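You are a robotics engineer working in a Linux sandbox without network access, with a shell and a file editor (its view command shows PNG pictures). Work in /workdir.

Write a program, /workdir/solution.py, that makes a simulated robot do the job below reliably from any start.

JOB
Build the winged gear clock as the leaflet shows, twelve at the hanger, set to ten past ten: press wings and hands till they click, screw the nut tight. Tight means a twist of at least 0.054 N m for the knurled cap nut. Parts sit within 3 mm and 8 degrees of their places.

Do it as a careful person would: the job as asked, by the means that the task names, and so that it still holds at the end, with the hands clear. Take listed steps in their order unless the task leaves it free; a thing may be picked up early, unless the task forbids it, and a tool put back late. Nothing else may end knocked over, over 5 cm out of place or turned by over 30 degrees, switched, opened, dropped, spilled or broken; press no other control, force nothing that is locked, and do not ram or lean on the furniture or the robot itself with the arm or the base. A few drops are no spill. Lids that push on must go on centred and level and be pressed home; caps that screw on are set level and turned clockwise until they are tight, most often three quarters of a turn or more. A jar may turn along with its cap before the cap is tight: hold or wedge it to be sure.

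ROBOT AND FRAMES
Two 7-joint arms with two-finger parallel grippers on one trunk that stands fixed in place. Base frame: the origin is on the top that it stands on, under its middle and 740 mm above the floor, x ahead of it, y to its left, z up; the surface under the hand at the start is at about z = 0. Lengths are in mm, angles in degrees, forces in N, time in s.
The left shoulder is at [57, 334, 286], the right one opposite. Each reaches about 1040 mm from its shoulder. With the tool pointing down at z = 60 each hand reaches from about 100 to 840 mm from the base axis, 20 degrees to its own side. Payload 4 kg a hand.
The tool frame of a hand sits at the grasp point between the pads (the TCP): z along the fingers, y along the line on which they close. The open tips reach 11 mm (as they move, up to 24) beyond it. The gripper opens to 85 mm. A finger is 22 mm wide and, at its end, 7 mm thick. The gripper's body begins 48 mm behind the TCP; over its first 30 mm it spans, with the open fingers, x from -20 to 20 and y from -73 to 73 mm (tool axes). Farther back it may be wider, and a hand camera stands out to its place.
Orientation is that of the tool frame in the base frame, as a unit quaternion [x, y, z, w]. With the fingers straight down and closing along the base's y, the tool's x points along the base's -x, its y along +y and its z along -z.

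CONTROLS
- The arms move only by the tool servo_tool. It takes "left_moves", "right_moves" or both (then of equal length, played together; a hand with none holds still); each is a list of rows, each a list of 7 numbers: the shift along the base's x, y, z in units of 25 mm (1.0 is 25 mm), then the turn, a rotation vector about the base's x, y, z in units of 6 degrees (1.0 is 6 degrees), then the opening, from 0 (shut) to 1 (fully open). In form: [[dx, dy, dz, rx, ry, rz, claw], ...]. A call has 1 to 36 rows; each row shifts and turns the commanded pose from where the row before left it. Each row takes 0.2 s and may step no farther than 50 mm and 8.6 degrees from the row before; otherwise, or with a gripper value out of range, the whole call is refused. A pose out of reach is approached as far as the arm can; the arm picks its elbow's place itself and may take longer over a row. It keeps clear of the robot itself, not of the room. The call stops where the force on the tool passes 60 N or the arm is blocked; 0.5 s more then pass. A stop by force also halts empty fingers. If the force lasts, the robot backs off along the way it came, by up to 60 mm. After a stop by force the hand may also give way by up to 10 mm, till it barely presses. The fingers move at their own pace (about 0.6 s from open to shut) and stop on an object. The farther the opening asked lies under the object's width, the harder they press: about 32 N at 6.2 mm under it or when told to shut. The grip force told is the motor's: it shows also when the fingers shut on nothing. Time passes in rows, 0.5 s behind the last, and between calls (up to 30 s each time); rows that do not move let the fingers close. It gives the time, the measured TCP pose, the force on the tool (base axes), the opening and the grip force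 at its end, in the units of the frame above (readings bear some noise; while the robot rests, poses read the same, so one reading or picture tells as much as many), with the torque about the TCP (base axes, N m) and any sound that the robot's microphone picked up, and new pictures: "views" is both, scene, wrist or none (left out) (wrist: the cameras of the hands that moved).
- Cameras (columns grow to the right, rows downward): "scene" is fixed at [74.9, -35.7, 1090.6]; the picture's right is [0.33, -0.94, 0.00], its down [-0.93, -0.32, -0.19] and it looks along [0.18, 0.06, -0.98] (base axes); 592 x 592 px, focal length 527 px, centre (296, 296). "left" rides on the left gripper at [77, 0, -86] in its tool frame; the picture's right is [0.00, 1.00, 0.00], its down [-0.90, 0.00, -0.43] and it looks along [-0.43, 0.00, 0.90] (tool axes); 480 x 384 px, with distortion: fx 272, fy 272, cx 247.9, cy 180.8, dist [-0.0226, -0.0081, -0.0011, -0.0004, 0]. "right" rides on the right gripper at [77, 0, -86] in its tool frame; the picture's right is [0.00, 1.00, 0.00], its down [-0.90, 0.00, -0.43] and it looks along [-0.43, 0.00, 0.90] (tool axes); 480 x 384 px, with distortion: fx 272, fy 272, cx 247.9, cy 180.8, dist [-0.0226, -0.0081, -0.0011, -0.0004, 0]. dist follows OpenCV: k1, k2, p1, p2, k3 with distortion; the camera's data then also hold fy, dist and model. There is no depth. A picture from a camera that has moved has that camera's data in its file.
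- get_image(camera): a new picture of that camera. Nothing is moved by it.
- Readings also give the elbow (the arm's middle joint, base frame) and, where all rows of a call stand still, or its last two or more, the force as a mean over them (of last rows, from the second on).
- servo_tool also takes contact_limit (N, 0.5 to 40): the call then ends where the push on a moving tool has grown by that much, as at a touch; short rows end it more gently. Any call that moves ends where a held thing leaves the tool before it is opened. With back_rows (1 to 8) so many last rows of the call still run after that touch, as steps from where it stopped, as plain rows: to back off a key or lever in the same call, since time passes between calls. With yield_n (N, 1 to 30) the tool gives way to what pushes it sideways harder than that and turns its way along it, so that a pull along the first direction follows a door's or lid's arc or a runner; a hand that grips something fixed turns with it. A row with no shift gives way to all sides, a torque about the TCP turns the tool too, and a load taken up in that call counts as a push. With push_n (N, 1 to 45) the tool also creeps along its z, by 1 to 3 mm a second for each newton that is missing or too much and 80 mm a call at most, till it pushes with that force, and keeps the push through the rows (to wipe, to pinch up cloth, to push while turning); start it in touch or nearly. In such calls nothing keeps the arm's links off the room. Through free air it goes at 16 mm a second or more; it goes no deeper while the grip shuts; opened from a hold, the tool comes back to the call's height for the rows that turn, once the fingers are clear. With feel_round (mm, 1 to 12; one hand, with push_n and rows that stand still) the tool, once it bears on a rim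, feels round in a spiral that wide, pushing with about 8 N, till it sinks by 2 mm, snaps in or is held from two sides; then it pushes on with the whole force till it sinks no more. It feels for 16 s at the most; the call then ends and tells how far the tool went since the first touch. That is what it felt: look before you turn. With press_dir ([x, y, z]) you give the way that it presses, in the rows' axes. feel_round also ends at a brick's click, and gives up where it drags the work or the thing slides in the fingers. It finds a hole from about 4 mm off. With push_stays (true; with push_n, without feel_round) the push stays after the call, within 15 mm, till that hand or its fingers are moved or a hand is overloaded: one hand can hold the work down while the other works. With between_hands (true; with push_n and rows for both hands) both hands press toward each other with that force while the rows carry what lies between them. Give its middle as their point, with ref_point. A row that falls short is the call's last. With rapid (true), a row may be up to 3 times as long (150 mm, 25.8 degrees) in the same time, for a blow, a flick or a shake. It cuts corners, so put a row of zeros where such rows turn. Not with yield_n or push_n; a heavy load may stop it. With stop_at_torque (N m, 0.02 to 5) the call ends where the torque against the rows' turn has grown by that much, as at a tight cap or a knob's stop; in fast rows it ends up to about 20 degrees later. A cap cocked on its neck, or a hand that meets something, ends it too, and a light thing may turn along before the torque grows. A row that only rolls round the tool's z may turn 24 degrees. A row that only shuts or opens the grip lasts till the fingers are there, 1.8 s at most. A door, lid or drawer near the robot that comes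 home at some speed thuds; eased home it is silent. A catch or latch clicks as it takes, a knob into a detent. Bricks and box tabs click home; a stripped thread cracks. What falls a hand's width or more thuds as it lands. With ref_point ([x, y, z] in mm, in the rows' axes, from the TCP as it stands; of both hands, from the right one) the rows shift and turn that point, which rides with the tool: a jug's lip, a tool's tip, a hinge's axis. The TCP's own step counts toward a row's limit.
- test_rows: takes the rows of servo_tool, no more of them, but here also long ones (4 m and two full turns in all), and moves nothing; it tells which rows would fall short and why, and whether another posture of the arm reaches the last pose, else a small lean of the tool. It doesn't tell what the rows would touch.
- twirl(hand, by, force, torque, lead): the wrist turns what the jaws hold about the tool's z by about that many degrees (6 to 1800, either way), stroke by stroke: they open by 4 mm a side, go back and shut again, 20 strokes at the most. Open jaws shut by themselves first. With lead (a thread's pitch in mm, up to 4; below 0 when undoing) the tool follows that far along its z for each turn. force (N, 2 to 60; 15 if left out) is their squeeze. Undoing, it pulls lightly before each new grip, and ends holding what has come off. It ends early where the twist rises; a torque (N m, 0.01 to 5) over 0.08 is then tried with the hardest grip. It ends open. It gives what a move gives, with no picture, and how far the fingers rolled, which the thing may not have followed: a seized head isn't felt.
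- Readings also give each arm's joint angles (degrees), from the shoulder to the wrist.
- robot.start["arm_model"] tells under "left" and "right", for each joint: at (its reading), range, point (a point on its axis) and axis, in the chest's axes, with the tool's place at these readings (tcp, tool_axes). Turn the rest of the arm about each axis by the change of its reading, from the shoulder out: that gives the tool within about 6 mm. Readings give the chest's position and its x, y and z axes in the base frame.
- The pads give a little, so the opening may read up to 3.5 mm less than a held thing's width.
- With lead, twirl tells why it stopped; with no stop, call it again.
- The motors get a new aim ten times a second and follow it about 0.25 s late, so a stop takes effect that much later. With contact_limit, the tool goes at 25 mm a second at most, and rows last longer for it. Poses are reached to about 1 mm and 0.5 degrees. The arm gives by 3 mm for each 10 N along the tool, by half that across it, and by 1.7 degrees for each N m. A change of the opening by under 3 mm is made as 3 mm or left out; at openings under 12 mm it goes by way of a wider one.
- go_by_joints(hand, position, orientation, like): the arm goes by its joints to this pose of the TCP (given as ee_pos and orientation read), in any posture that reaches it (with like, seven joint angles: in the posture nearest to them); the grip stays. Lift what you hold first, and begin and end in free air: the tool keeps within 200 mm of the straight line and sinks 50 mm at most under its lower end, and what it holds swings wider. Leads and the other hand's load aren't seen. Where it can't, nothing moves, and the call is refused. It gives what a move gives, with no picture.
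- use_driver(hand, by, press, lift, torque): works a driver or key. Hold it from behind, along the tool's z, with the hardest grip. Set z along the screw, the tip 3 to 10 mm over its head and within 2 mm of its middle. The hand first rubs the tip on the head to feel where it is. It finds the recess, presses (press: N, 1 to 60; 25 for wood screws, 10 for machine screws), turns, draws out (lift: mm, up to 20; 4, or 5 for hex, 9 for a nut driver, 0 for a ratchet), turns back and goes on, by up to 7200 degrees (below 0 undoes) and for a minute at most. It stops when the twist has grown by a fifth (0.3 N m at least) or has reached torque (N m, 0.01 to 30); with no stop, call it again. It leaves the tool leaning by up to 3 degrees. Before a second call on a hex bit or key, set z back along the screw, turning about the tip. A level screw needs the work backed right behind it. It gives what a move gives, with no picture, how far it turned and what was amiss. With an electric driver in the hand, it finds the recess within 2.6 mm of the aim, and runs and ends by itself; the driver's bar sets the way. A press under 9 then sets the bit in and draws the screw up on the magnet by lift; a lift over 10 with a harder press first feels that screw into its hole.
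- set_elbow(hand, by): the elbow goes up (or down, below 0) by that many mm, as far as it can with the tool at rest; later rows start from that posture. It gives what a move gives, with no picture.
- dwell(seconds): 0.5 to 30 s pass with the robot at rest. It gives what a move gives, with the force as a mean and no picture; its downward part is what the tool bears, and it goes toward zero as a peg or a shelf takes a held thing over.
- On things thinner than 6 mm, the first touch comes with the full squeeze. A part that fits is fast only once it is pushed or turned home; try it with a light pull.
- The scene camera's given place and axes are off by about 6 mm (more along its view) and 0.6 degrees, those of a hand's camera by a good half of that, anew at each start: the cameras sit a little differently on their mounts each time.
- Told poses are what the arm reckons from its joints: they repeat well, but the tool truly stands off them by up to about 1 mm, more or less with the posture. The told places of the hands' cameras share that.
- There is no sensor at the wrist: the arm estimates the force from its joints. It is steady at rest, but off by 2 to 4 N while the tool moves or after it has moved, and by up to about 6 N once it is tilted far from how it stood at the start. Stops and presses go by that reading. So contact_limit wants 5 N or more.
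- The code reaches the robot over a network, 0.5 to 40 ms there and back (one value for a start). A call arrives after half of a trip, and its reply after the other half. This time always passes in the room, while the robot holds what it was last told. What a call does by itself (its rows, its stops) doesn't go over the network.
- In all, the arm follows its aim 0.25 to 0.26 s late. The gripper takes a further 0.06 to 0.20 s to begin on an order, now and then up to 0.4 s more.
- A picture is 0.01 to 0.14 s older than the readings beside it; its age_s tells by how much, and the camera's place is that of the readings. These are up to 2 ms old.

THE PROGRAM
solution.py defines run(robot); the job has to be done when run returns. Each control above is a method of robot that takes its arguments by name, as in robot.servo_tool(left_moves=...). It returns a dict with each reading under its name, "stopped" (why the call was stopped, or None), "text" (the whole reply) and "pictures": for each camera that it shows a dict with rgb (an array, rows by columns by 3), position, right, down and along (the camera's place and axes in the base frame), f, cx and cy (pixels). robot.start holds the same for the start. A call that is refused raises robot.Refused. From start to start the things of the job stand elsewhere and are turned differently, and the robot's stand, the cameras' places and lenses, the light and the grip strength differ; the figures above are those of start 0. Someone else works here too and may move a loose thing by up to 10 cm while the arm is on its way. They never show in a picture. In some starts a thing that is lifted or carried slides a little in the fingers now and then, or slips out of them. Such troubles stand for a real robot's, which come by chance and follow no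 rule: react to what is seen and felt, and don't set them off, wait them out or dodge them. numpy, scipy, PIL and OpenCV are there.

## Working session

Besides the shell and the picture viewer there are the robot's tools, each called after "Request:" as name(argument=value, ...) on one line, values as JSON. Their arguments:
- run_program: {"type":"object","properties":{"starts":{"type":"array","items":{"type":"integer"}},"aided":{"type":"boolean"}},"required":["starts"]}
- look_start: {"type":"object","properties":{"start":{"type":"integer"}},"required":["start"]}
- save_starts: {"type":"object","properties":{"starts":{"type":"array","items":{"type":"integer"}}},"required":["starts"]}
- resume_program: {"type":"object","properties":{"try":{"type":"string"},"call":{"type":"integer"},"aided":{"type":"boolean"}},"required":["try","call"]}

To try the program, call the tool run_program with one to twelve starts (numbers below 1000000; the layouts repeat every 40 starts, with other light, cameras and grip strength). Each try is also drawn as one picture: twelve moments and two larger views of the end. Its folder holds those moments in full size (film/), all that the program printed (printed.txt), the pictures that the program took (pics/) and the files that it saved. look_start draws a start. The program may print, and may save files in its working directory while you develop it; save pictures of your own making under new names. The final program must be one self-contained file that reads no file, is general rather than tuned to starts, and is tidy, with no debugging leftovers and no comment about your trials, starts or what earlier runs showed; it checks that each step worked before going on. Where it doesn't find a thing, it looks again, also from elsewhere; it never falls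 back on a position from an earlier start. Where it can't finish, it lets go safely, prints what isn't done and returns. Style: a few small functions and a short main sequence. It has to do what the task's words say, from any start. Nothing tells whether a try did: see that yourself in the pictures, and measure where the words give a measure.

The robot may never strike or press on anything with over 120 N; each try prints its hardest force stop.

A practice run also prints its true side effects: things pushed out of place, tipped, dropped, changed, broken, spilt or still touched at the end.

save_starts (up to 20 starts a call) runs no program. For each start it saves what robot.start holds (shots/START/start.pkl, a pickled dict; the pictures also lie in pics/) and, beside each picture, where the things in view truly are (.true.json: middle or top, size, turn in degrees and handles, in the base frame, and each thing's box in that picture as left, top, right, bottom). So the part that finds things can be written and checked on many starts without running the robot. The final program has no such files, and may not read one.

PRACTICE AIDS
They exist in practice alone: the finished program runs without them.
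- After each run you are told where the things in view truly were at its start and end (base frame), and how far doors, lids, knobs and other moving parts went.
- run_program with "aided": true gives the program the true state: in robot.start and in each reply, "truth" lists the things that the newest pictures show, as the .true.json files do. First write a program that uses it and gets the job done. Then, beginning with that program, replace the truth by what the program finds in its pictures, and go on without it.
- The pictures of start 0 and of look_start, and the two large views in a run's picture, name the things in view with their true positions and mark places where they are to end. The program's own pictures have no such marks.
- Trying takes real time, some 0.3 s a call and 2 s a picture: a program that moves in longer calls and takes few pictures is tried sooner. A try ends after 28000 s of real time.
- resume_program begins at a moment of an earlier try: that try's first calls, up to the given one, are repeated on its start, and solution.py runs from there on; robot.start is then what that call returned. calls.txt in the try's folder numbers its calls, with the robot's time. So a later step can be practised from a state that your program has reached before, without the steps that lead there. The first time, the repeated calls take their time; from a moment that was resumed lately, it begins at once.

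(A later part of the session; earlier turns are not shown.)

```bash
cd /workdir; cat src/c_vision.py
```

```text
# ---------------------------------------------------------------- seeing

RANDOM = np.random.default_rng(0)
FLAT, FREE = np.array([1, 1, 0, 0, 0, 1]), np.ones(6)


def finger_drop(opening):
    """How far the finger tips reach beyond the tool's point."""
    return np.sqrt(57 ** 2 - (opening / 2 - 6) ** 2) - 32.9


def gripper_boxes(opening, shut):
    """The gripper as boxes (low corner, high corner) in the tool's frame, as it goes from one opening to the other."""
    inner, y, z = shut / 2, opening / 2, finger_drop(shut)
    finger = np.array([[(-11, inner, z - 9), (11, y + 7, z)], [(-11, inner, z - 41), (11, y + 12.5, z - 9)],
                       [(-17, inner, z - 55), (17, y + 34, z - 39)], [(-20, inner, -60), (20, max(y + 34, 60), z - 55)]])
    return np.vstack([finger, np.sort(finger * [1, -1, 1], 1), [[(-22, -73, -78), (22, 73, -48)]]])


def ramp(values, low, high):
    return np.clip((values - low) / (high - low), 0, 1)


def colour_maps(rgb):
    """For each of the parts' colours, how much every pixel's neighbourhood has of it."""
    red, green, blue = cv2.split(cv2.GaussianBlur(np.log(rgb + np.float32(4)), (0, 0), 0.7))
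    warm, leafy, light = red - blue, green - (red + blue) / 2, (red + green + blue) / 3
    shade = cv2.morphologyEx(light, cv2.MORPH_CLOSE, np.ones((55, 55))) - light
    neutral = ramp(np.abs(leafy), 0.16, 0.1)
    maps = {"green": ramp(leafy - 0.3 * warm, 0.18, 0.3), "red": ramp(0.25 * warm - leafy, 0.08, 0.15),
            "gold": ramp(leafy + 0.2 * warm, 0.14, 0.24) * ramp(leafy, 0.05, 0.12) * ramp(warm, 0.15, 0.35),
            "dark": neutral * ramp(warm, 0.45, 0.25) * ramp(shade, 0.2, 0.5),
            "grey": neutral * ramp(warm, 0.35, 0.2) * ramp(shade, 0.9, 0.6)}
    return {name: cv2.dilate(share, np.ones((5, 5))) for name, share in maps.items()}


def edge_fields(rgb):
    """The direction of the edges (as cosine and sine of its double), at three degrees of blur."""
    light = cv2.GaussianBlur(np.sqrt(rgb + np.float32(12)), (0, 0), 0.6)
    light += 1.5 * cv2.GaussianBlur(light - light.mean(2, keepdims=True), (0, 0), 0.6)
    across, down = cv2.Scharr(light, -1, 1, 0) / 32, cv2.Scharr(light, -1, 0, 1) / 32
    field = np.dstack([(down ** 2 - across ** 2).sum(2), -2 * (across * down).sum(2)])
    field /= (cv2.dilate(length(field), np.ones((3, 3))) + 0.1)[..., None]
    return field, cv2.GaussianBlur(field, (0, 0), 1.3) * 1.6, cv2.GaussianBlur(field, (0, 0), 3.5) * 3.5


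class View:
    """A picture of a hand's camera, without its distortion."""

    def __init__(self, picture, arm):
        self.arm, self.tool = arm, arm.pose
        self.told = frame(picture["position"])
        self.told[:3, :3] = np.transpose([picture["right"], picture["down"], picture["along"]])
        self.lens = np.array([[picture["f"], 0, picture["cx"] - 0.5], [0, picture["fy"], picture["cy"] - 0.5], [0, 0, 1]])
        size = picture["rgb"].shape[1::-1]
        maps = cv2.initUndistortRectifyMap(self.lens, np.array(picture["dist"]), None, self.lens, size, cv2.CV_32FC1)
        self.rgb = cv2.remap(picture["rgb"], *maps, cv2.INTER_CUBIC, borderMode=cv2.BORDER_REPLICATE)
        self.fields, self.colours = edge_fields(self.rgb), colour_maps(self.rgb)
        self.clear = np.zeros(size[::-1], np.float32)
        self.clear[3:-3, 3:-3] = 1
        for box in gripper_boxes(arm.width, arm.width):
            self.hide(apply(self.tool, list(itertools.product(*box.T))))

    @property
    def pose(self):
        return self.told @ self.arm.mount

    def pixels(self, points):
        rays = apply(inv(self.pose), points) @ self.lens.T
        return np.float32(rays[..., :2] / np.maximum(rays[..., 2:], 5))

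    def shows(self, point):
        return cv2.remap(self.clear, self.pixels([[point]]), None, cv2.INTER_NEAREST).item() > 0

    def hide(self, points):
        hull = cv2.convexHull(self.pixels(points)).round().astype(np.int32)
        cv2.fillConvexPoly(self.clear, hull, 0)
        cv2.polylines(self.clear, [hull], True, 0, 3)

    def without(self, things):
        """The view with those things hidden."""
        view = copy.copy(self)
        view.clear = self.clear.copy()
        for thing in things:
            for patch in thing.patches:
                view.hide(apply(thing.pose, patch))
        return view

    def spots(self, height=12):
        """Where edges run in all directions, as rows of a point at the height and a strength."""
        field = self.fields[0] * cv2.erode(self.clear, np.ones((9, 9)))[..., None]
        busy = cv2.GaussianBlur(length(field), (0, 0), 5) - length(cv2.GaussianBlur(field, (0, 0), 5))
        rows, columns = np.nonzero((busy == cv2.dilate(busy, np.ones((15, 15)))) & (busy > 0.12))
        rays = np.c_[columns, rows, np.ones(len(rows))] @ (self.pose[:3, :3] @ inv(self.lens)).T
        return np.c_[origin(self.pose) + rays * (height - self.pose[2, 3]) / rays[:, 2:], busy[rows, columns]]

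    def agreement(self, edges, poses, blur, colour):
        """For each pose (in the camera's frame): the summed match of the edges in sight, and how many those are.
        In a search by colour, edges that all run one way count less: any straight line would match them."""
        edges = np.float32(edges)
        lens = np.float32(self.lens @ poses[:, :3]).transpose(1, 0, 2)
        x, y, z = lens[..., :3] @ edges[:, :3].T + lens[..., 3:]
        dx, dy, dz = lens[..., :3] @ edges[:, 3:6].T
        x, y = x / np.maximum(z, 5), y / np.maximum(z, 5)
        dx, dy = dx - x * dz, dy - y * dz
        eye = np.float32(-origin(poses)[:, None] @ poses[:, :3, :3])[:, 0]
        first, second = (eye @ n.T > (n * edges[:, :3]).sum(1) for n in (edges[:, 6:9], edges[:, 9:12]))
        weight = ((first ^ second) + (first & second) * edges[:, 12]) * cv2.remap(self.clear, x, y, cv2.INTER_NEAREST)
        field = cv2.remap(self.fields[blur], x, y, cv2.INTER_LINEAR)
        cosine, sine = np.stack([dx * dx - dy * dy, 2 * dx * dy]) / (dx * dx + dy * dy + 1)
        along = (field[..., 0] * cosine + field[..., 1] * sine) * weight
        if colour:
            along *= cv2.remap(self.colours[colour], x, y, cv2.INTER_NEAREST)
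        one_way = np.hypot((along * cosine).sum(1), (along * sine).sum(1)) if colour else 0
        return along.sum(1) - 0.5 * one_way, weight.sum(1)


def match(edges, poses, views, blur=0, colour=None, mounts=np.eye(4)):
    """How well each pose lays the edges on those of the pictures: about 0 by chance, 1 at best."""
    local = [inv(view.pose @ mounts) @ poses for view in views]
    scores = []
    for some in np.array_split(np.arange(len(poses)), len(poses) * len(edges) // 60000 + 1):
        sums = sum(np.array(view.agreement(edges, seen[some], blur, colour)) for view, seen in zip(views, local))
        scores.append(sums[0] / (sums[1] + 0.15 * len(edges)))
    return np.concatenate(scores)


def climb(score, spread, rounds=16, count=96):
    """The numbers near zero with the best score, by a cloud of trials that follows the best of them."""
    mean, cover = np.zeros(len(spread)), np.diag(np.square(spread) + 1e-12)
    for _ in range(rounds):
        trials = mean + RANDOM.normal(size=(count, len(mean))) @ np.linalg.cholesky(cover).T
        best = trials[np.argsort(-score(trials))[:count // 6]]
        cover = 0.5 * cover + 0.5 * (best - mean).T @ (best - mean) / len(best)
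        mean = best.mean(0)
    return mean


def nudged(thing, poses, steps):
    """The poses shifted, and turned about the thing's middle, by steps in mm at its rim."""
    middle = apply(poses, [thing.middle])[..., 0, :]
    return frame(middle + steps[..., :3], steps[..., 3:] * 57 / thing.size) @ moved(poses, -middle)


def search(thing, views, seeds, spread, blur=1, colour=None, doubt=lambda poses: 0):
    """The best pose that grows from the seeds, and its score; doubt takes points off for unlikely poses."""
    def score(poses, blur=0, stride=1):
        return match(thing.edges[::stride], poses, views, blur, colour) - doubt(poses)

    poses = seeds[np.argsort(-score(seeds, blur, 3))]
    for keep, share, most in (160, 1, 2), (100, 0.8, 2), (60, 0.6, 1), (30, 0.5, 1), (12, 0.35, 0), (6, 0.25, 0):
        steps = RANDOM.normal(size=(len(poses[:keep]), 40, 6)) * spread * share
        steps[:, 0] = 0
        trials = nudged(thing, poses[:keep, None], steps)
        scores = score(trials.reshape(-1, 4, 4), min(blur, most)).reshape(-1, 40)
        poses = trials[np.arange(len(scores)), scores.argmax(1)][np.argsort(-scores.max(1))]
    poses = np.array([nudged(thing, pose, climb(lambda steps: score(nudged(thing, pose, steps)), spread * 0.25))
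                      for pose in poses[:3]])
    scores = score(poses)
    return poses[scores.argmax()], scores.max()


def strewn(low, high, count):
    """Level poses spread evenly between two corners (x, y, z, yaw)."""
    values = RANDOM.uniform(low, high, (count, 4))
    return frame(values[:, :3], values[:, 3:] * UP)


def resting_poses(part, spot, relief, scatter, count=16000):
    """Ways in which a part may lie about the spot: flat, leaning off an edge, on its side or upside down."""
    on_side = 0.2 * (part.kind in ("hand", "nut"))
    kind = RANDOM.choice(4, count, p=(0.55 - on_side, 0.35, on_side, 0.1))
    tilt = np.choose(kind, (0, RANDOM.uniform(3, 40, count), 90, RANDOM.uniform(130, 200, count).clip(0, 180)))
    yaw, way = RANDOM.uniform(0, 360, (2, count))
    poses = spin(yaw) @ spin(tilt, 1) @ spin(np.where(kind == 2, way // 180 * 180, way))
    anchor = part.middle * np.c_[RANDOM.uniform(-0.6, 1.6, (count, 1)).clip(0).repeat(2, 1), np.ones(count)]
    poses = moved(poses, spot + RANDOM.normal(size=(count, 3)) * scatter - apply(poses, anchor[:, None])[:, 0])
    return moved(poses, -relief.gap(apply(poses, part.corners)).min(1)[:, None] * UP)


def unrest(part, poses, relief):
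    """Points off for a part that would float, sink into what it lies on, or lie on its head."""
    gaps = relief.gap(apply(poses, part.corners))
    floating, sunk = gaps.min(1).clip(0), -np.partition(gaps, 3, axis=1)[:, 3].clip(None, 0)
    return 0.06 * ramp(floating, 1, 8) + 0.12 * ramp(sunk, 1, 7) + 0.05 * (poses[:, 2, 2] < -0.3)


def calibrate(arm, plaque, views):
    """Finds how the camera sits on the hand, from the plaque as it shows from several sides."""
    def poses(steps):
        return plaque.pose @ frame(steps[..., :3] * [1, 1, 0], steps[..., :3] * [0, 0, 0.6])

    def mounts(steps):
        return frame(steps[..., 3:6] + 200 * UP, steps[..., 6:] * 0.2) @ frame(-200 * UP)

    for blur, spread in (2, 3), (1, 1.5), (0, 1):
        steps = climb(lambda steps: match(plaque.edges, poses(steps), views, blur, mounts=mounts(steps))
                      - 0.03 * length(turn_of(arm.mount @ mounts(steps))) ** 2, [spread] * 9, 40, 144)
        plaque.pose, arm.mount = poses(steps), arm.mount @ mounts(steps)


def read_numerals(ring, pose, views):
    """The ring's pose, turned so that the model's strokes lie on the darkest print."""
    turned, ink, seen = pose @ spin(np.arange(0, 360, 0.5)), 0, 1
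    for view in views:
        pixels = view.pixels(apply(turned, ring.points[np.abs(length(ring.points[:, :2]) - ring.band) < 7]))
        light = np.log(view.rgb.mean(2, dtype=np.float32) + 4)
        ink += cv2.remap(cv2.morphologyEx(light, cv2.MORPH_BLACKHAT, np.ones((9, 9))) * view.clear, pixels, None, 1).sum(1)
        seen += cv2.remap(view.clear, pixels, None, 1).sum(1)
    return turned[np.argmax(ink / seen)]


def is_whole(part, pose, views):
    """Whether both the hub and the rest of the part show at the pose."""
    return all(match(part.edges[some], pose[None], views, 0, part.colour)[0] > 0.1
               for some in (part.in_hub, ~part.in_hub) if some.any())


def fit_lying(part, views, spot, support):
    """The pose of a small part that lies about the spot, and its score."""
    best = None, -1
    for scatter in RANDOM.uniform(2, 14, (16000, 1)), 3:
        seeds = resting_poses(part, spot, support, scatter)
        best = max(best, search(part, views, seeds, FREE * 1.5, 1, part.colour, lambda poses: unrest(part, poses, support)),
                   key=lambda found: found[1])
        spot = apply(best[0], [part.middle])[0]
        if best[1] < 0.08:
            break
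    return best


def fit_ring(ring, views, seeds):
    pose, _ = search(ring, views, seeds, FLAT * 2 + 1.5, 2)
    return search(ring, views, read_numerals(ring, pose, views)[None], FREE, 0)


def fit_held(part, grasp, view):
    """The grasp as it truly is, since a part may slide, tip or turn between the pads, and its score."""
    hub = np.r_[unit(origin(grasp)[:2]) * part.band, part.height / 2]
    expected = inv(grasp) @ frame(hub)

    def doubt(poses):
        change = inv(view.tool) @ poses @ frame(hub) - expected
        return 0.01 * np.log1p(np.c_[origin(change) / (1.5, 1, 2), change[:, :3, 2] / (0.07, 0.02, 0.07)] ** 2).sum(1)

    slips = RANDOM.standard_t(3, (6000, 6)) * (1.2, 0.5, 1.5, 0.5, 3, 1 if part.band else 6)
    seeds = frame(origin(expected) + slips[:, :3], slips[:, 3:] * (1, 1, 0)) @ moved(expected, -origin(expected))
    pose, score = search(part, [view], view.tool @ seeds @ spin(slips[:, 5]) @ frame(-hub), FREE * 0.8, 1, doubt=doubt)
    return inv(pose) @ view.tool, score
```

```bash
cd /workdir; cat src/d_arm.py src/e_plan.py
```

```text
# ---------------------------------------------------------------- arms

UPPER_ARM, FOREARM, HAND, JAWS = 420.8, 314.4, 309.5, 85.0
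TRAVEL = 140
CAMERA = frame((77, 0, -86), (0, -25.5, 0)) @ spin(90)


class Setback(Exception):
    """A step did not work; it may be tried again."""


class Arm:
    """One arm, kept in the posture with the elbow up, so that it stays off the walls."""

    def __init__(self, robot, side):
        self.robot, self.side = robot, side
        self.sign = 1 if side == "left" else -1
        self.shoulder = np.add(robot.start["chest position"], robot.start["arm_model"][side]["point"][0]) + 128.3 * UP
        self.mount = np.eye(4)
        self.opening, self.sounds = JAWS, ""
        self.read(robot.start)
        self.aim = self.pose
        self.park = self.outward(0, 330, 480) if side == "left" else self.outward(-70, 300, 400)

    def read(self, reply):
        self.pose = frame(reply[self.side + "_ee_pos"],
                          Rotation.from_quat(reply[self.side + "_orientation"]).as_rotvec(degrees=True))
        self.width = reply[self.side + "_gripper_width"]
        self.sounds += str(reply.get("heard") or "")
        return reply

    def view(self):
        return View(self.robot.get_image(camera=self.side)["pictures"][self.side], self)

    def posture(self, pose):
        """The joint angles, near enough, that bring the tool to the pose, and the wrist's distance."""
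        wrist = origin(pose) - HAND * pose[..., :3, 2] - self.shoulder
        span, bearing = length(wrist), np.degrees(np.arctan2(wrist[..., 1], wrist[..., 0]))

        def corner(a, b, c):
            return np.degrees(np.arccos(np.clip((a * a + b * b - c * c) / (2 * a * b), -1, 1)))

        lift = np.degrees(np.arccos(wrist[..., 2] / span)) - corner(UPPER_ARM, span, FOREARM)
        elbow = 180 - corner(UPPER_ARM, FOREARM, span)
        local = spin(-bearing) @ pose
        bend = np.degrees(np.arctan2(local[..., 0, 2], local[..., 2, 2])) % 360 - lift - elbow
        roll = 180 - yaw_of(local @ DOWN) % 360
        return np.stack([-self.sign * bearing, lift, 0 * lift, elbow, 0 * lift, bend, self.sign * roll], -1), span

    def strain(self, pose):
        """How awkward the pose is for the arm; infinite where it is out of reach."""
        joints, span = self.posture(pose)
        bearing = np.radians(-self.sign * joints[..., 0])
        aside = np.degrees(np.abs(pose[..., 1, 2] * np.cos(bearing) - pose[..., 0, 2] * np.sin(bearing)))
        bend, roll = np.abs(joints[..., 5]), np.abs(joints[..., 6]) + aside * 30 / (np.abs(joints[..., 5]) + 20)
        fine = (span > 254) & (span < 722) & (bend < 110) & (roll < 155) & (np.abs(joints[..., 0]) < 115)
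        return np.where(fine, (roll / 155) ** 4 + (aside / 30) ** 2 + np.exp((254 - span) / 15)
                        + np.exp((span - 722) / 25), np.inf)

    def rows(self, poses):
        """Rows that lead from the present aim through the poses."""
        rows, last = [], self.aim
        for pose in poses:
            shift, turn = origin(pose) - origin(last), turn_of(pose @ inv(last))
            count = int(max(length(shift) / 45, length(turn) / 8.4)) + 1
            rows += [np.r_[shift / count / 25, turn / count / 6, self.opening / JAWS].tolist()] * count
            last = pose
        return rows

    def move(self, *poses, opening=None, **options):
        self.opening = self.opening if opening is None else float(np.clip(opening, 0, JAWS))
        rows = self.rows(poses or [self.aim])
        self.aim = poses[-1] if poses else self.aim
        for first in range(0, len(rows), 36):
            reply = self.read(self.robot.servo_tool(**{self.side + "_moves": rows[first:first + 36]}, **options))
            if reply["stopped"] or "push_n" in options:
                self.aim = self.pose
                break
        return not reply["stopped"]

    def rise(self, by):
        return self.move(moved(self.aim, by * UP))

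    def swing(self, goal):
        """Goes by the joints to the goal, in the elbow-up posture."""
        self.read(self.robot.go_by_joints(hand=self.side, position=origin(goal).tolist(),
                                          orientation=Rotation.from_matrix(goal[:3, :3]).as_quat().tolist(),
                                          like=self.posture(goal)[0].tolist()))
        self.aim = self.pose
        if length(origin(self.pose) - origin(goal)) > 10:
            raise Setback("the arm stopped on its way")

    def route(self, start, goal):
        """Poses on the straight way to the goal, bent round the shoulder, that unwind the wrist evenly."""
        ends = start, goal
        rolls = [self.sign * self.posture(pose)[0][6] for pose in ends]
        leans = [lean_of(pose @ DOWN) for pose in ends]
        count = int(length(origin(goal) - origin(start)) / 230) + 1
        poses = []
        for share in np.arange(1, count) / count:
            def between(a, b):
                return a + share * (b - a)

            pose = frame(between(*map(origin, ends)), between(*leans))
            wrist = origin(pose) + HAND * pose[:3, 2] - self.shoulder
            out = np.sqrt(max(0, 258 ** 2 - wrist[2] ** 2)) - length(wrist[:2])
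            pose = moved(pose, unit(wrist * [1, 1, 0]) * max(0, out))
            poses.append(pose @ spin(np.degrees(np.arctan2(wrist[1], wrist[0])) + 180 - between(*rolls)) @ DOWN)
        return poses + [goal]

    def travel(self, goal, opening=None):
        """Up to a height at which nothing is in the way, across, and down to the goal."""
        start, over = (moved(pose, UP * max(0, TRAVEL - pose[2, 3])) for pose in (self.aim, goal))
        if self.aim[2, 3] < TRAVEL - 5:
            self.move(start)
        for pose in self.route(start, over):
            self.swing(pose)
        if opening is not None and opening != self.opening:
            self.move(opening=opening)
        if not self.move(goal):
            raise Setback("the arm stopped on its way")

    def twirl(self, by, torque):
        """Screws on what lies between the fingers; tells whether the twist rose to the torque."""
        reply = self.read(self.robot.twirl(hand=self.side, by=by, force=15, torque=torque, lead=0.8))
        self.aim, self.opening = self.pose, self.width
        return "rose" in str(reply["stopped"])

    def outward(self, bearing, reach, height):
        """The pose with the fingers down and the wrist unwound, at a bearing from the shoulder."""
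        return frame(np.r_[self.shoulder[:2] + polar(reach, bearing), height]) @ spin(bearing + 180) @ DOWN


# ---------------------------------------------------------------- choosing poses

CAMERA_AND_WRIST = np.array([[(20, -25, -130), (105, 25, -68)], [(-45, -45, -360), (45, 45, -78)]])
PLAY = 10


def skin(boxes, margin):
    """Points on the boxes, grown by the margin, and by more the farther they are from the finger tips."""
    clouds = []
    for low, high in boxes:
        back = (boxes[0, 1, 2] - high[2]) / 20
        grow = margin * np.array([1 + back, 1 + back, back])
        low, high = low - grow, high + grow
        points = combinations(*(np.linspace(a, b, int(7 * (b - a) / max(high - low)) + 2) for a, b in zip(low, high))).T
        clouds.append(points[((points == low) | (points == high)).any(1)])
    return np.float32(np.vstack(clouds))


class Room:
    """The room that a hand needs while its fingers go from one opening to the other."""

    def __init__(self, opening, shut):
        boxes = np.vstack([gripper_boxes(opening, shut), CAMERA_AND_WRIST])
        self.tips = combinations((-12, 12), (-opening / 2 - 8, opening / 2 + 8), finger_drop(shut)).T
        self.tight, self.wide = skin(boxes, 1.2), skin(boxes, 3.5)

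    def crowding(self, poses, relief):
        """A cost for coming near to things; infinite where the hand would touch one."""
        tight, wide = (relief.gap(apply(np.float32(poses), cloud)).min(-1) for cloud in (self.tight, self.wide))
        return np.where(tight > 1, 0.5 * (2.2 - tight).clip(0) + 0.7 * (wide < 0), np.inf)


def cheapest(rough, rest):
    """The least of the rough costs plus the rest, which takes long to work out, and its index."""
    order, best = np.argsort(rough)[:np.isfinite(rough).sum()], (np.inf, 0)
    for first in range(0, min(len(order), 12000), 100):
        some = order[first:first + 100]
        if rough[some[0]] + 0.2 > best[0]:
            break
        best = min(best, *zip(rough[some] + rest(some), some))
    return best


def lean_in(grasps):
    """By how much the tool is turned from the part's axis, about the line on which the fingers close."""
    return np.degrees(np.arctan2(grasps[..., 2, 0], -grasps[..., 2, 2]))


def list_grasps(part):
    """Tool poses in the part's frame that pinch its hub and clear the rest of it, and a cost for each."""
    leans = np.array([0, 8, 16, 24, 36, 50, 65, 80, 95, 125, 140])
    lean, shift, depth = combinations(np.r_[leans, -leans[1:]], (0, 4, -4, 8, -8, 11, -11), np.arange(-2, 7.5))
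    drop = finger_drop(part.width)
    pinches = spin(lean, 1) @ DOWN @ frame(np.c_[shift, 0 * shift, depth - drop])
    line = apply(inv(pinches), np.outer(np.arange(0.25, part.height, 0.5) - part.height / 2, UP))
    held = ((np.abs(line[..., 0]) < 10) & (line[..., 2] < drop - 1)).sum(1) / 2
    pinches, costs = pinches[held > 2], (7 / (held + 0.1) + np.abs(shift) / 12)[held > 2]
    turn, flip = combinations(np.arange(0, 360, 10), (0, 180) if part.band else 0)
    grasps = (spin(turn) @ frame((0, part.band, part.height / 2)) @ spin(flip))[:, None] @ pinches
    grasps, costs = grasps.reshape(-1, 4, 4), np.tile(costs, len(turn))
    aloft = frame((400, 0, 300))
    own, fingers = Relief([apply(aloft, part.points[~part.in_hub])]), skin(gripper_boxes(part.width + PLAY, part.width + 2), 1)
    gaps = np.concatenate([own.gap(apply(np.float32(aloft @ some), fingers[fingers[:, 2] > 10])).min(1)
                           for some in np.array_split(grasps, 50)])
    return grasps[gaps > 1], (costs + 0.5 * (2.2 - gaps).clip(0))[gaps > 1]


def seat_poses(plaque, part, grasps):
    """Tool poses that put the part on its seat, for each grasp, and their costs."""
    lean = np.abs(lean_in(grasps))
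    allowed = (lean < 5) & (length(origin(grasps)[:, :2]) < 3.5) if part.kind == "nut" else lean < 30
    seats = plaque.pose @ part.seat @ spin(np.arange(part.symmetry) * 360 / part.symmetry)
    return seats[:, None] @ grasps, np.where(allowed, lean / 15, np.inf)


def stand_poses(spots, part, grasps):
    """Tool poses that set the part down on the spots, as upright as the tool's lean allows, and their costs."""
    lean = lean_in(grasps)
    tools = spin(np.sign(lean) * np.minimum(np.abs(lean), 40 + 15 * (np.abs(lean) > 100)), 1) @ DOWN
    poses = tools @ inv(grasps)
    lowest = apply(poses, part.corners)[..., 2].min(1)
    floor = np.minimum(lowest, apply(tools, [(x, 0, finger_drop(part.width)) for x in (-13, 13)])[..., 2].min(1) - 1.6)
    tools = moved(tools, -np.c_[apply(poses, [part.middle])[:, 0, :2], floor])
    places = frame(spots)[:, None] @ spin(np.arange(0, 360, 45))
    return places.reshape(-1, 1, 4, 4) @ tools, (tilt_of(poses) / 25) ** 2 + (lowest - floor) / 4
```

```bash
cd /workdir; cat src/f_bench.py
```

```text
# ---------------------------------------------------------------- the bench

class Bench:
    """The arms, what they have seen of the things before them, and where they can go."""

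    def __init__(self, robot):
        self.robot, self.arms = robot, [Arm(robot, "left"), Arm(robot, "right")]
        self.parts = make_parts()
        self.ring = next(part for part in self.parts if part.kind == "ring")
        self.plaque, self.leaflet, self.boards = make_plaque(self.parts), make_leaflet(), [make_board(), make_board()]
        self.grasps = {}

    def things(self, *but):
        return [thing for thing in (self.plaque, self.leaflet, *self.boards, *self.parts)
                if thing.pose is not None and thing not in but]

    def loose(self):
        return [part for part in self.parts if not part.seated]

    def missing(self):
        return [part for part in self.parts if part.pose is None]

    def relief(self, *but):
        disc = grid(70, 70, 2)[length(grid(70, 70, 2)) < 70]
        robot = [raised(disc + at, 500) for at in [(0, 0)] + [arm.shoulder[:2] for arm in self.arms]]
        return Relief([apply(thing.pose, thing.top) for thing in self.things(*but)] + robot)

    def other(self, arm):
        return self.arms[arm is self.arms[0]]

    def use(self, arm):
        """Makes way for the arm."""
        other, self.arm = self.other(arm), arm
        if length(origin(other.aim) - origin(other.park)) > 10:
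            other.travel(other.park)
        return arm

    def hush(self):
        for arm in self.arms:
            arm.sounds = ""

    def clicked(self):
        return any("snap" in arm.sounds for arm in self.arms)

    def let_go(self, part):
        """Opens the hand and lifts it clear."""
        self.arm.aim = self.arm.pose
        self.arm.move(opening=max(self.arm.width, part.width + PLAY))
        self.arm.rise(max(0, 100 - self.arm.aim[2, 3]))

    def stand_back(self):
        for arm in self.arm, self.other(self.arm):
            if length(origin(arm.aim) - origin(arm.park)) > 10:
                arm.travel(arm.park)

    def awkwardness(self, arm, poses):
        """A cost for tool poses that strain the arm, slant, or come near the other hand or the wall."""
        wrist = origin(poses) - HAND * poses[..., :3, 2]
        wall = max(self.arms[0].shoulder[1] + 95, *(board.pose[1, 3] + 260 for board in self.boards))
        cost = arm.strain(poses) + (tilt_of(poses @ DOWN) / 30) ** 2
        cost += (np.maximum(wrist[..., 1] + 50, poses[..., 1, 3] + 100) - wall).clip(0) / 8
        return np.where(length((wrist - origin(self.other(arm).park))[..., :2]) > 170, cost, np.inf)

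    def hindrance(self, arm, poses, room, relief):
        """A cost for tool poses near things; infinite where the way up from them is out of reach."""
        way_up = moved(poses, np.multiply.outer(np.outer((0.5, 1), (TRAVEL - poses[:, 2, 3]).clip(0)), UP))
        return np.where(np.isfinite(arm.strain(way_up)).all(0), room.crowding(poses, relief), np.inf)

    def best_pose(self, poses, costs, room, arms=None, but=()):
        """The arm, and the one of the tool poses, that cost least."""
        relief, choices = self.relief(*but), []
        for arm in arms or self.arms:
            rough = costs + self.awkwardness(arm, poses) + 0.5 * (arm is not self.arm) + RANDOM.uniform(0, 0.1, len(poses))
            choices.append((*cheapest(rough, lambda some: self.hindrance(arm, poses[some], room, relief)), arm))
        cost, index, arm = min(choices, key=lambda choice: choice[0])
        if cost == np.inf:
            raise Setback("the place is out of reach")
        return self.use(arm), poses[index]

    # ------------------------------------------------------------ looking

    def look(self, target, distance, count=2, arm=None, along=None):
        """Views of the target by one arm, each from another side; the first looks along that direction, if it can."""
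        yaw, pitch, roll, farther = combinations(range(0, 360, 15), (0, 12, -12, 24, -24), (0, 15, -15, 28, -28), (1, 1.2, 1.5))
        poses = spin(yaw) @ spin(pitch, 1) @ spin(roll, 0) @ DOWN
        sights = (poses @ CAMERA)[:, :3, 2]
        poses = moved(poses, target - (distance * farther)[:, None] * sights - origin(poses @ CAMERA))
        costs = (np.abs(pitch) + np.abs(roll)) / 20 + 6 * (farther - 1) + 20 * (poses[:, 2, 3] < 70)
        wish, views = 0 if along is None else 6 * (1 - sights @ along), []
        for _ in range(count):
            arm, pose = self.best_pose(poses, costs + wish, Room(JAWS + 20, JAWS - 20), arm and [arm])
            arm.travel(pose, JAWS if arm.opening else None)
            views.append(arm.view())
            costs, wish = costs + 10 * ramp(sights @ views[-1].pose[:3, 2], 0.87, 0.95), 0
        return views

    def prepare(self):
        """Brings the arms into their posture, adjusts the cameras and finds all things."""
        for arm in self.arms:
            arm.move(moved(arm.aim, (min(0, 380 - arm.aim[0, 3]), 0, 400 - arm.aim[2, 3])))
        for arm in reversed(self.arms):
            arm.swing(arm.park)
        views = self.survey()
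        for arm in reversed(self.arms):
            views += self.adjust(arm)
        self.sift(views, [np.zeros(3)])

    def sweep(self, shift):
        """Views of the whole table from high up."""
        views = []
        for arm, (outer, inner) in zip(self.arms, ((330, 40), (-560, -260))):
            for x, y, pitch in (310, outer, 0), (440, outer, 12), (440, inner, 12), (310, inner, 0):
                self.use(arm).travel(frame((x, y + shift, 260)) @ spin(180) @ spin(pitch, 1) @ DOWN)
                views.append(arm.view())
        return views

    def survey(self):
        """Finds the plaque, the boards and the leaflet, and returns the views."""
        views = []
        for shift in 0, -80:
            views += self.sweep(shift)
            pose, _ = search(self.plaque, views, strewn((100, -420, 0, 0), (500, 320, 0, 360), 30000), FLAT * 4, 2)
            self.plaque.pose, score = search(self.plaque, views, pose @ spin(np.arange(0, 360, 4)), FLAT * 3, 2)
            scores, seeds = [score], strewn((200, -700, 0, 60), (450, 600, 0, 120), 60000)
            for thing in self.boards:
                thing.pose, score = search(thing, views, seeds, FLAT * 4, 2)
                scores, seeds = scores + [score], seeds[length(origin(seeds) - origin(thing.pose)) > 250]
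            seeds = strewn((500, -450, 0, -110), (720, 350, 0, -70), 40000)
            self.leaflet.pose, score = search(self.leaflet, views, seeds, FLAT * 4, 2)
            if min(scores + [score]) > 0.25:
                return views
        raise Setback("the plaque, the boards and the leaflet are not all in sight")

    def adjust(self, arm):
        """Learns how the arm's camera sits, and returns the views that this took."""
        for _ in range(3):
            arm.mount = np.eye(4)
            views = self.look(origin(self.plaque.pose) + 20 * UP, 215, 4, arm)
            self.see_plaque(views[-1:])
            self.plaque.pose = moved(self.plaque.pose, -self.plaque.pose[2, 3] * UP)
            calibrate(arm, self.plaque, views)
            if min(match(self.plaque.edges, self.plaque.pose[None], [view])[0] for view in views) > 0.35:
                return views
        raise Setback("the camera could not be adjusted")

    def fit_plaque(self, views, reach):
        """Follows the plaque, with what is on it, within that reach of its last place; tells whether it showed."""
        last = self.plaque.pose
        if reach:
            seeds = strewn((*(origin(last)[:2] - reach), 0, 0), (*(origin(last)[:2] + reach), 0, 360), 40000)
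            pose, _ = search(self.plaque, views, seeds, FLAT * 4, 2)
            seeds = pose @ spin(np.arange(0, 360, 3))
        else:
            seeds = last @ strewn((-5, -5, 0, -3), (5, 5, 0, 3), 1000)
            views = [view.without(part for part in self.things() if part in self.parts) for view in views]
        pose, score = search(self.plaque, views, seeds, FLAT * 2 + (0, 0, 1, 0, 0, 0), 1,
                             doubt=lambda poses: 0.01 * np.log1p(poses[:, 2, 3] ** 2))
        if score < 0.3 - 0.1 * (reach > 0):
            return False
        self.plaque.pose = pose
        for part in self.parts:
            if part.seated:
                part.pose = pose @ inv(last) @ part.pose
        return not reach or self.fit_plaque(views, 0)

    def see_plaque(self, views):
        """Finds the plaque in the views, or else from higher up; tells whether the views showed it."""
        if self.fit_plaque(views, 0) or self.fit_plaque(views, 120):
            return True
        for distance in 280, 350:
            if self.fit_plaque(self.look(origin(self.plaque.pose), distance, 2, self.arm), 160):
                return False
        raise Setback("the plaque is not in sight")

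    def recognise(self, views, spot):
        """Works out which small parts lie at the spot, and how."""
        support, sightings = self.relief(self.leaflet, *self.loose()), []
        for part in self.loose():
            if part.colour:
                here = part.pose is not None and length((part.place - spot)[:2]) < part.size + 5
                pose, score = fit_lying(part, views, part.place if here else spot, support)
                part.pose = None if here else part.pose
                if score > (0.16 if part.pose is None else part.score - 0.05) and is_whole(part, pose, views):
                    sightings.append((score + 0.05 * (part.pose is None), score, part, pose))
        for _, score, part, pose in sorted(sightings, key=lambda sighting: -sighting[0]):
            taken = [apply(other.pose, other.points) for other in self.things(part)]
            if (cKDTree(np.vstack(taken)).query(apply(pose, part.points))[0] < 2.5).mean() < 0.35:
                part.pose, part.score = pose, score

    def see_ring(self, views, low, high):
        views = [view.without(self.things(self.ring)) for view in views]
        pose, score = fit_ring(self.ring, views, strewn((*low, 0, 0), (*high, 20, 360), 16000))
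        self.ring.pose = pose if score > 0.24 else None

    def sift(self, views, tried):
        """Takes a close look at what the views show besides the known things, until no part is missing."""
        low, high = (100, min(board.pose[1, 3] for board in self.boards) - 220), (600, 700)
        if self.ring.pose is None:
            self.see_ring(views, low, high)
        for _ in range(4 + 2 * len(self.missing())):
            spots = np.vstack([view.without(self.things()).spots() for view in views])
            spots = spots[((spots[:, :2] > low) & (spots[:, :2] < high)).all(1)]
            spots[:, 3] -= 0.1 * ramp(spots[:, 0], 480, 540) + 0.2 * (cKDTree(tried).query(spots[:, :3])[0] < 20)
            if not any(part.colour for part in self.missing()) or spots[:, 3].max(initial=0) < 0.26:
                return
            tried.append(spots[spots[:, 3].argmax(), :3])
            try:
                self.recognise(self.look(tried[-1], 175), tried[-1])
            except Setback:
                continue

    def hunt(self, part, near):
        """Looks for a missing part near a place first, and then all over the table."""
        tried = [np.zeros(3)]
        ys = [board.pose[1, 3] for board in self.boards]
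        places = [near, *(board.place for board in self.boards), self.plaque.place]
        for place in places + list(combinations((230, 430), np.linspace(min(ys) - 80, max(ys) + 80, 5), 0).T):
            if part.pose is None:
                self.sift(self.look(place * (1, 1, 0), 270), tried)
        if part.pose is None:
            raise Setback("it is not in sight")

    def confirm(self, part, arm):
        """Looks closely at where the part was last seen, and returns the views."""
        place = part.place
        views = self.look(place, 175 if part.colour else 250, 2, arm)
        for way in (1, -1) if tilt_of(part.pose) > 45 else ():
            views += self.look(place, 160, 1, self.arm, unit(way * part.pose[:3, 2] - UP))
        if part is self.ring:
            self.see_ring(views, place[:2] - 30, place[:2] + 30)
        else:
            self.recognise(views, place)
        if part.pose is None:
            self.hunt(part, place)
            raise Setback("it lay elsewhere")
        return views

    def misfit(self, part, views):
        """The part's pose in the frame of its seat, or None if it does not show there."""
        seat = self.plaque.pose @ part.seat
        if part is self.ring:
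            pose, score = fit_ring(part, views, seat @ strewn((-3, -3, 0, 0), (3, 3, 2, 360), 2000))
        else:
            seeds = seat @ strewn((-2, -2, -5 * (part.kind == "nut"), 0), (2, 2, 3, 360), 8000)
            pose, score = search(part, views, seeds, FREE * 0.7, 1, part.colour)
        return inv(seat) @ pose if score > 0.15 and is_whole(part, pose, views) else None

    # ------------------------------------------------------------ planning

    def free_spots(self, part):
        """A few level, empty spots between the boards; best those that both arms reach."""
        relief, box = self.relief(part), np.ones((2 * int(max(part.size + 8, 32)),) * 2)
        ys = sorted(board.pose[1, 3] for board in self.boards)
        spots = combinations(np.arange(180, 460, 10), np.arange(ys[0], ys[1], 10), 0).T
        high, low = (extreme(relief.heights, box)[relief.cells(spots)] for extreme in (cv2.dilate, cv2.erode))
        spots[:, 2] = high
        costs = high - low + high / 20 + length(spots - (330, 0, 0)) / 200 + RANDOM.uniform(0, 0.2, len(spots))
        for arm in self.arms:
            costs += 4 * ramp(np.abs(length(spots[:, :2] - arm.shoulder[:2]) - 480), 140, 260)
        chosen = []
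        for _ in range(3):
            chosen.append(spots[costs.argmin()])
            costs += 100 * (length(spots - chosen[-1]) < 60)
        return np.array(chosen)

    def best_move(self, part, arm, grasps, costs, to_seat, held=False):
        """The cheapest way to take the part and put it on its seat or on a free spot: cost, grasp and last pose."""
        room, relief = Room(part.width + PLAY, part.width + 2), self.relief(part)

        def rough(poses):
            clear = relief.gap(apply(poses, room.tips)).min(-1) > 1
            return np.where(clear & (poses[..., 2, 2] < -0.55), self.awkwardness(arm, poses), np.inf)

        def rest(some):
            picking = 0 if held else self.hindrance(arm, part.pose @ grasps[some % len(grasps)], room, relief)
            return picking + self.hindrance(arm, ends[some], room, relief)

        if not held:
            costs = costs + rough(part.pose @ grasps) + RANDOM.uniform(0, 0.2, len(grasps))
            best = np.argsort(costs)[:5000]
            grasps, costs = grasps[best], costs[best]
        ends, tolls = seat_poses(self.plaque, part, grasps) if to_seat else stand_poses(self.free_spots(part), part, grasps)
        totals, ends = (costs + tolls + rough(ends)).ravel(), ends.reshape(-1, 4, 4)
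        cost, index = cheapest(totals, rest)
        return cost, grasps[index % len(grasps)], ends[index]

    def plan(self, part, arms):
        """The arm and the grasp for the part, and whether they bring it to its seat in one go."""
        if part not in self.grasps:
            self.grasps[part] = list_grasps(part)
        best = np.inf, None
        for to_seat, toll in (True, 0), (False, 7):
            for arm in arms:
                if best[0] > toll + 2:
                    cost, grasp, _ = self.best_move(part, arm, *self.grasps[part], to_seat)
                    best = min(best, (cost + toll, arm, grasp, to_seat), key=lambda move: move[0])
        if best[0] == np.inf:
            raise Setback("there is no way to take it")
        return best[1:]
```

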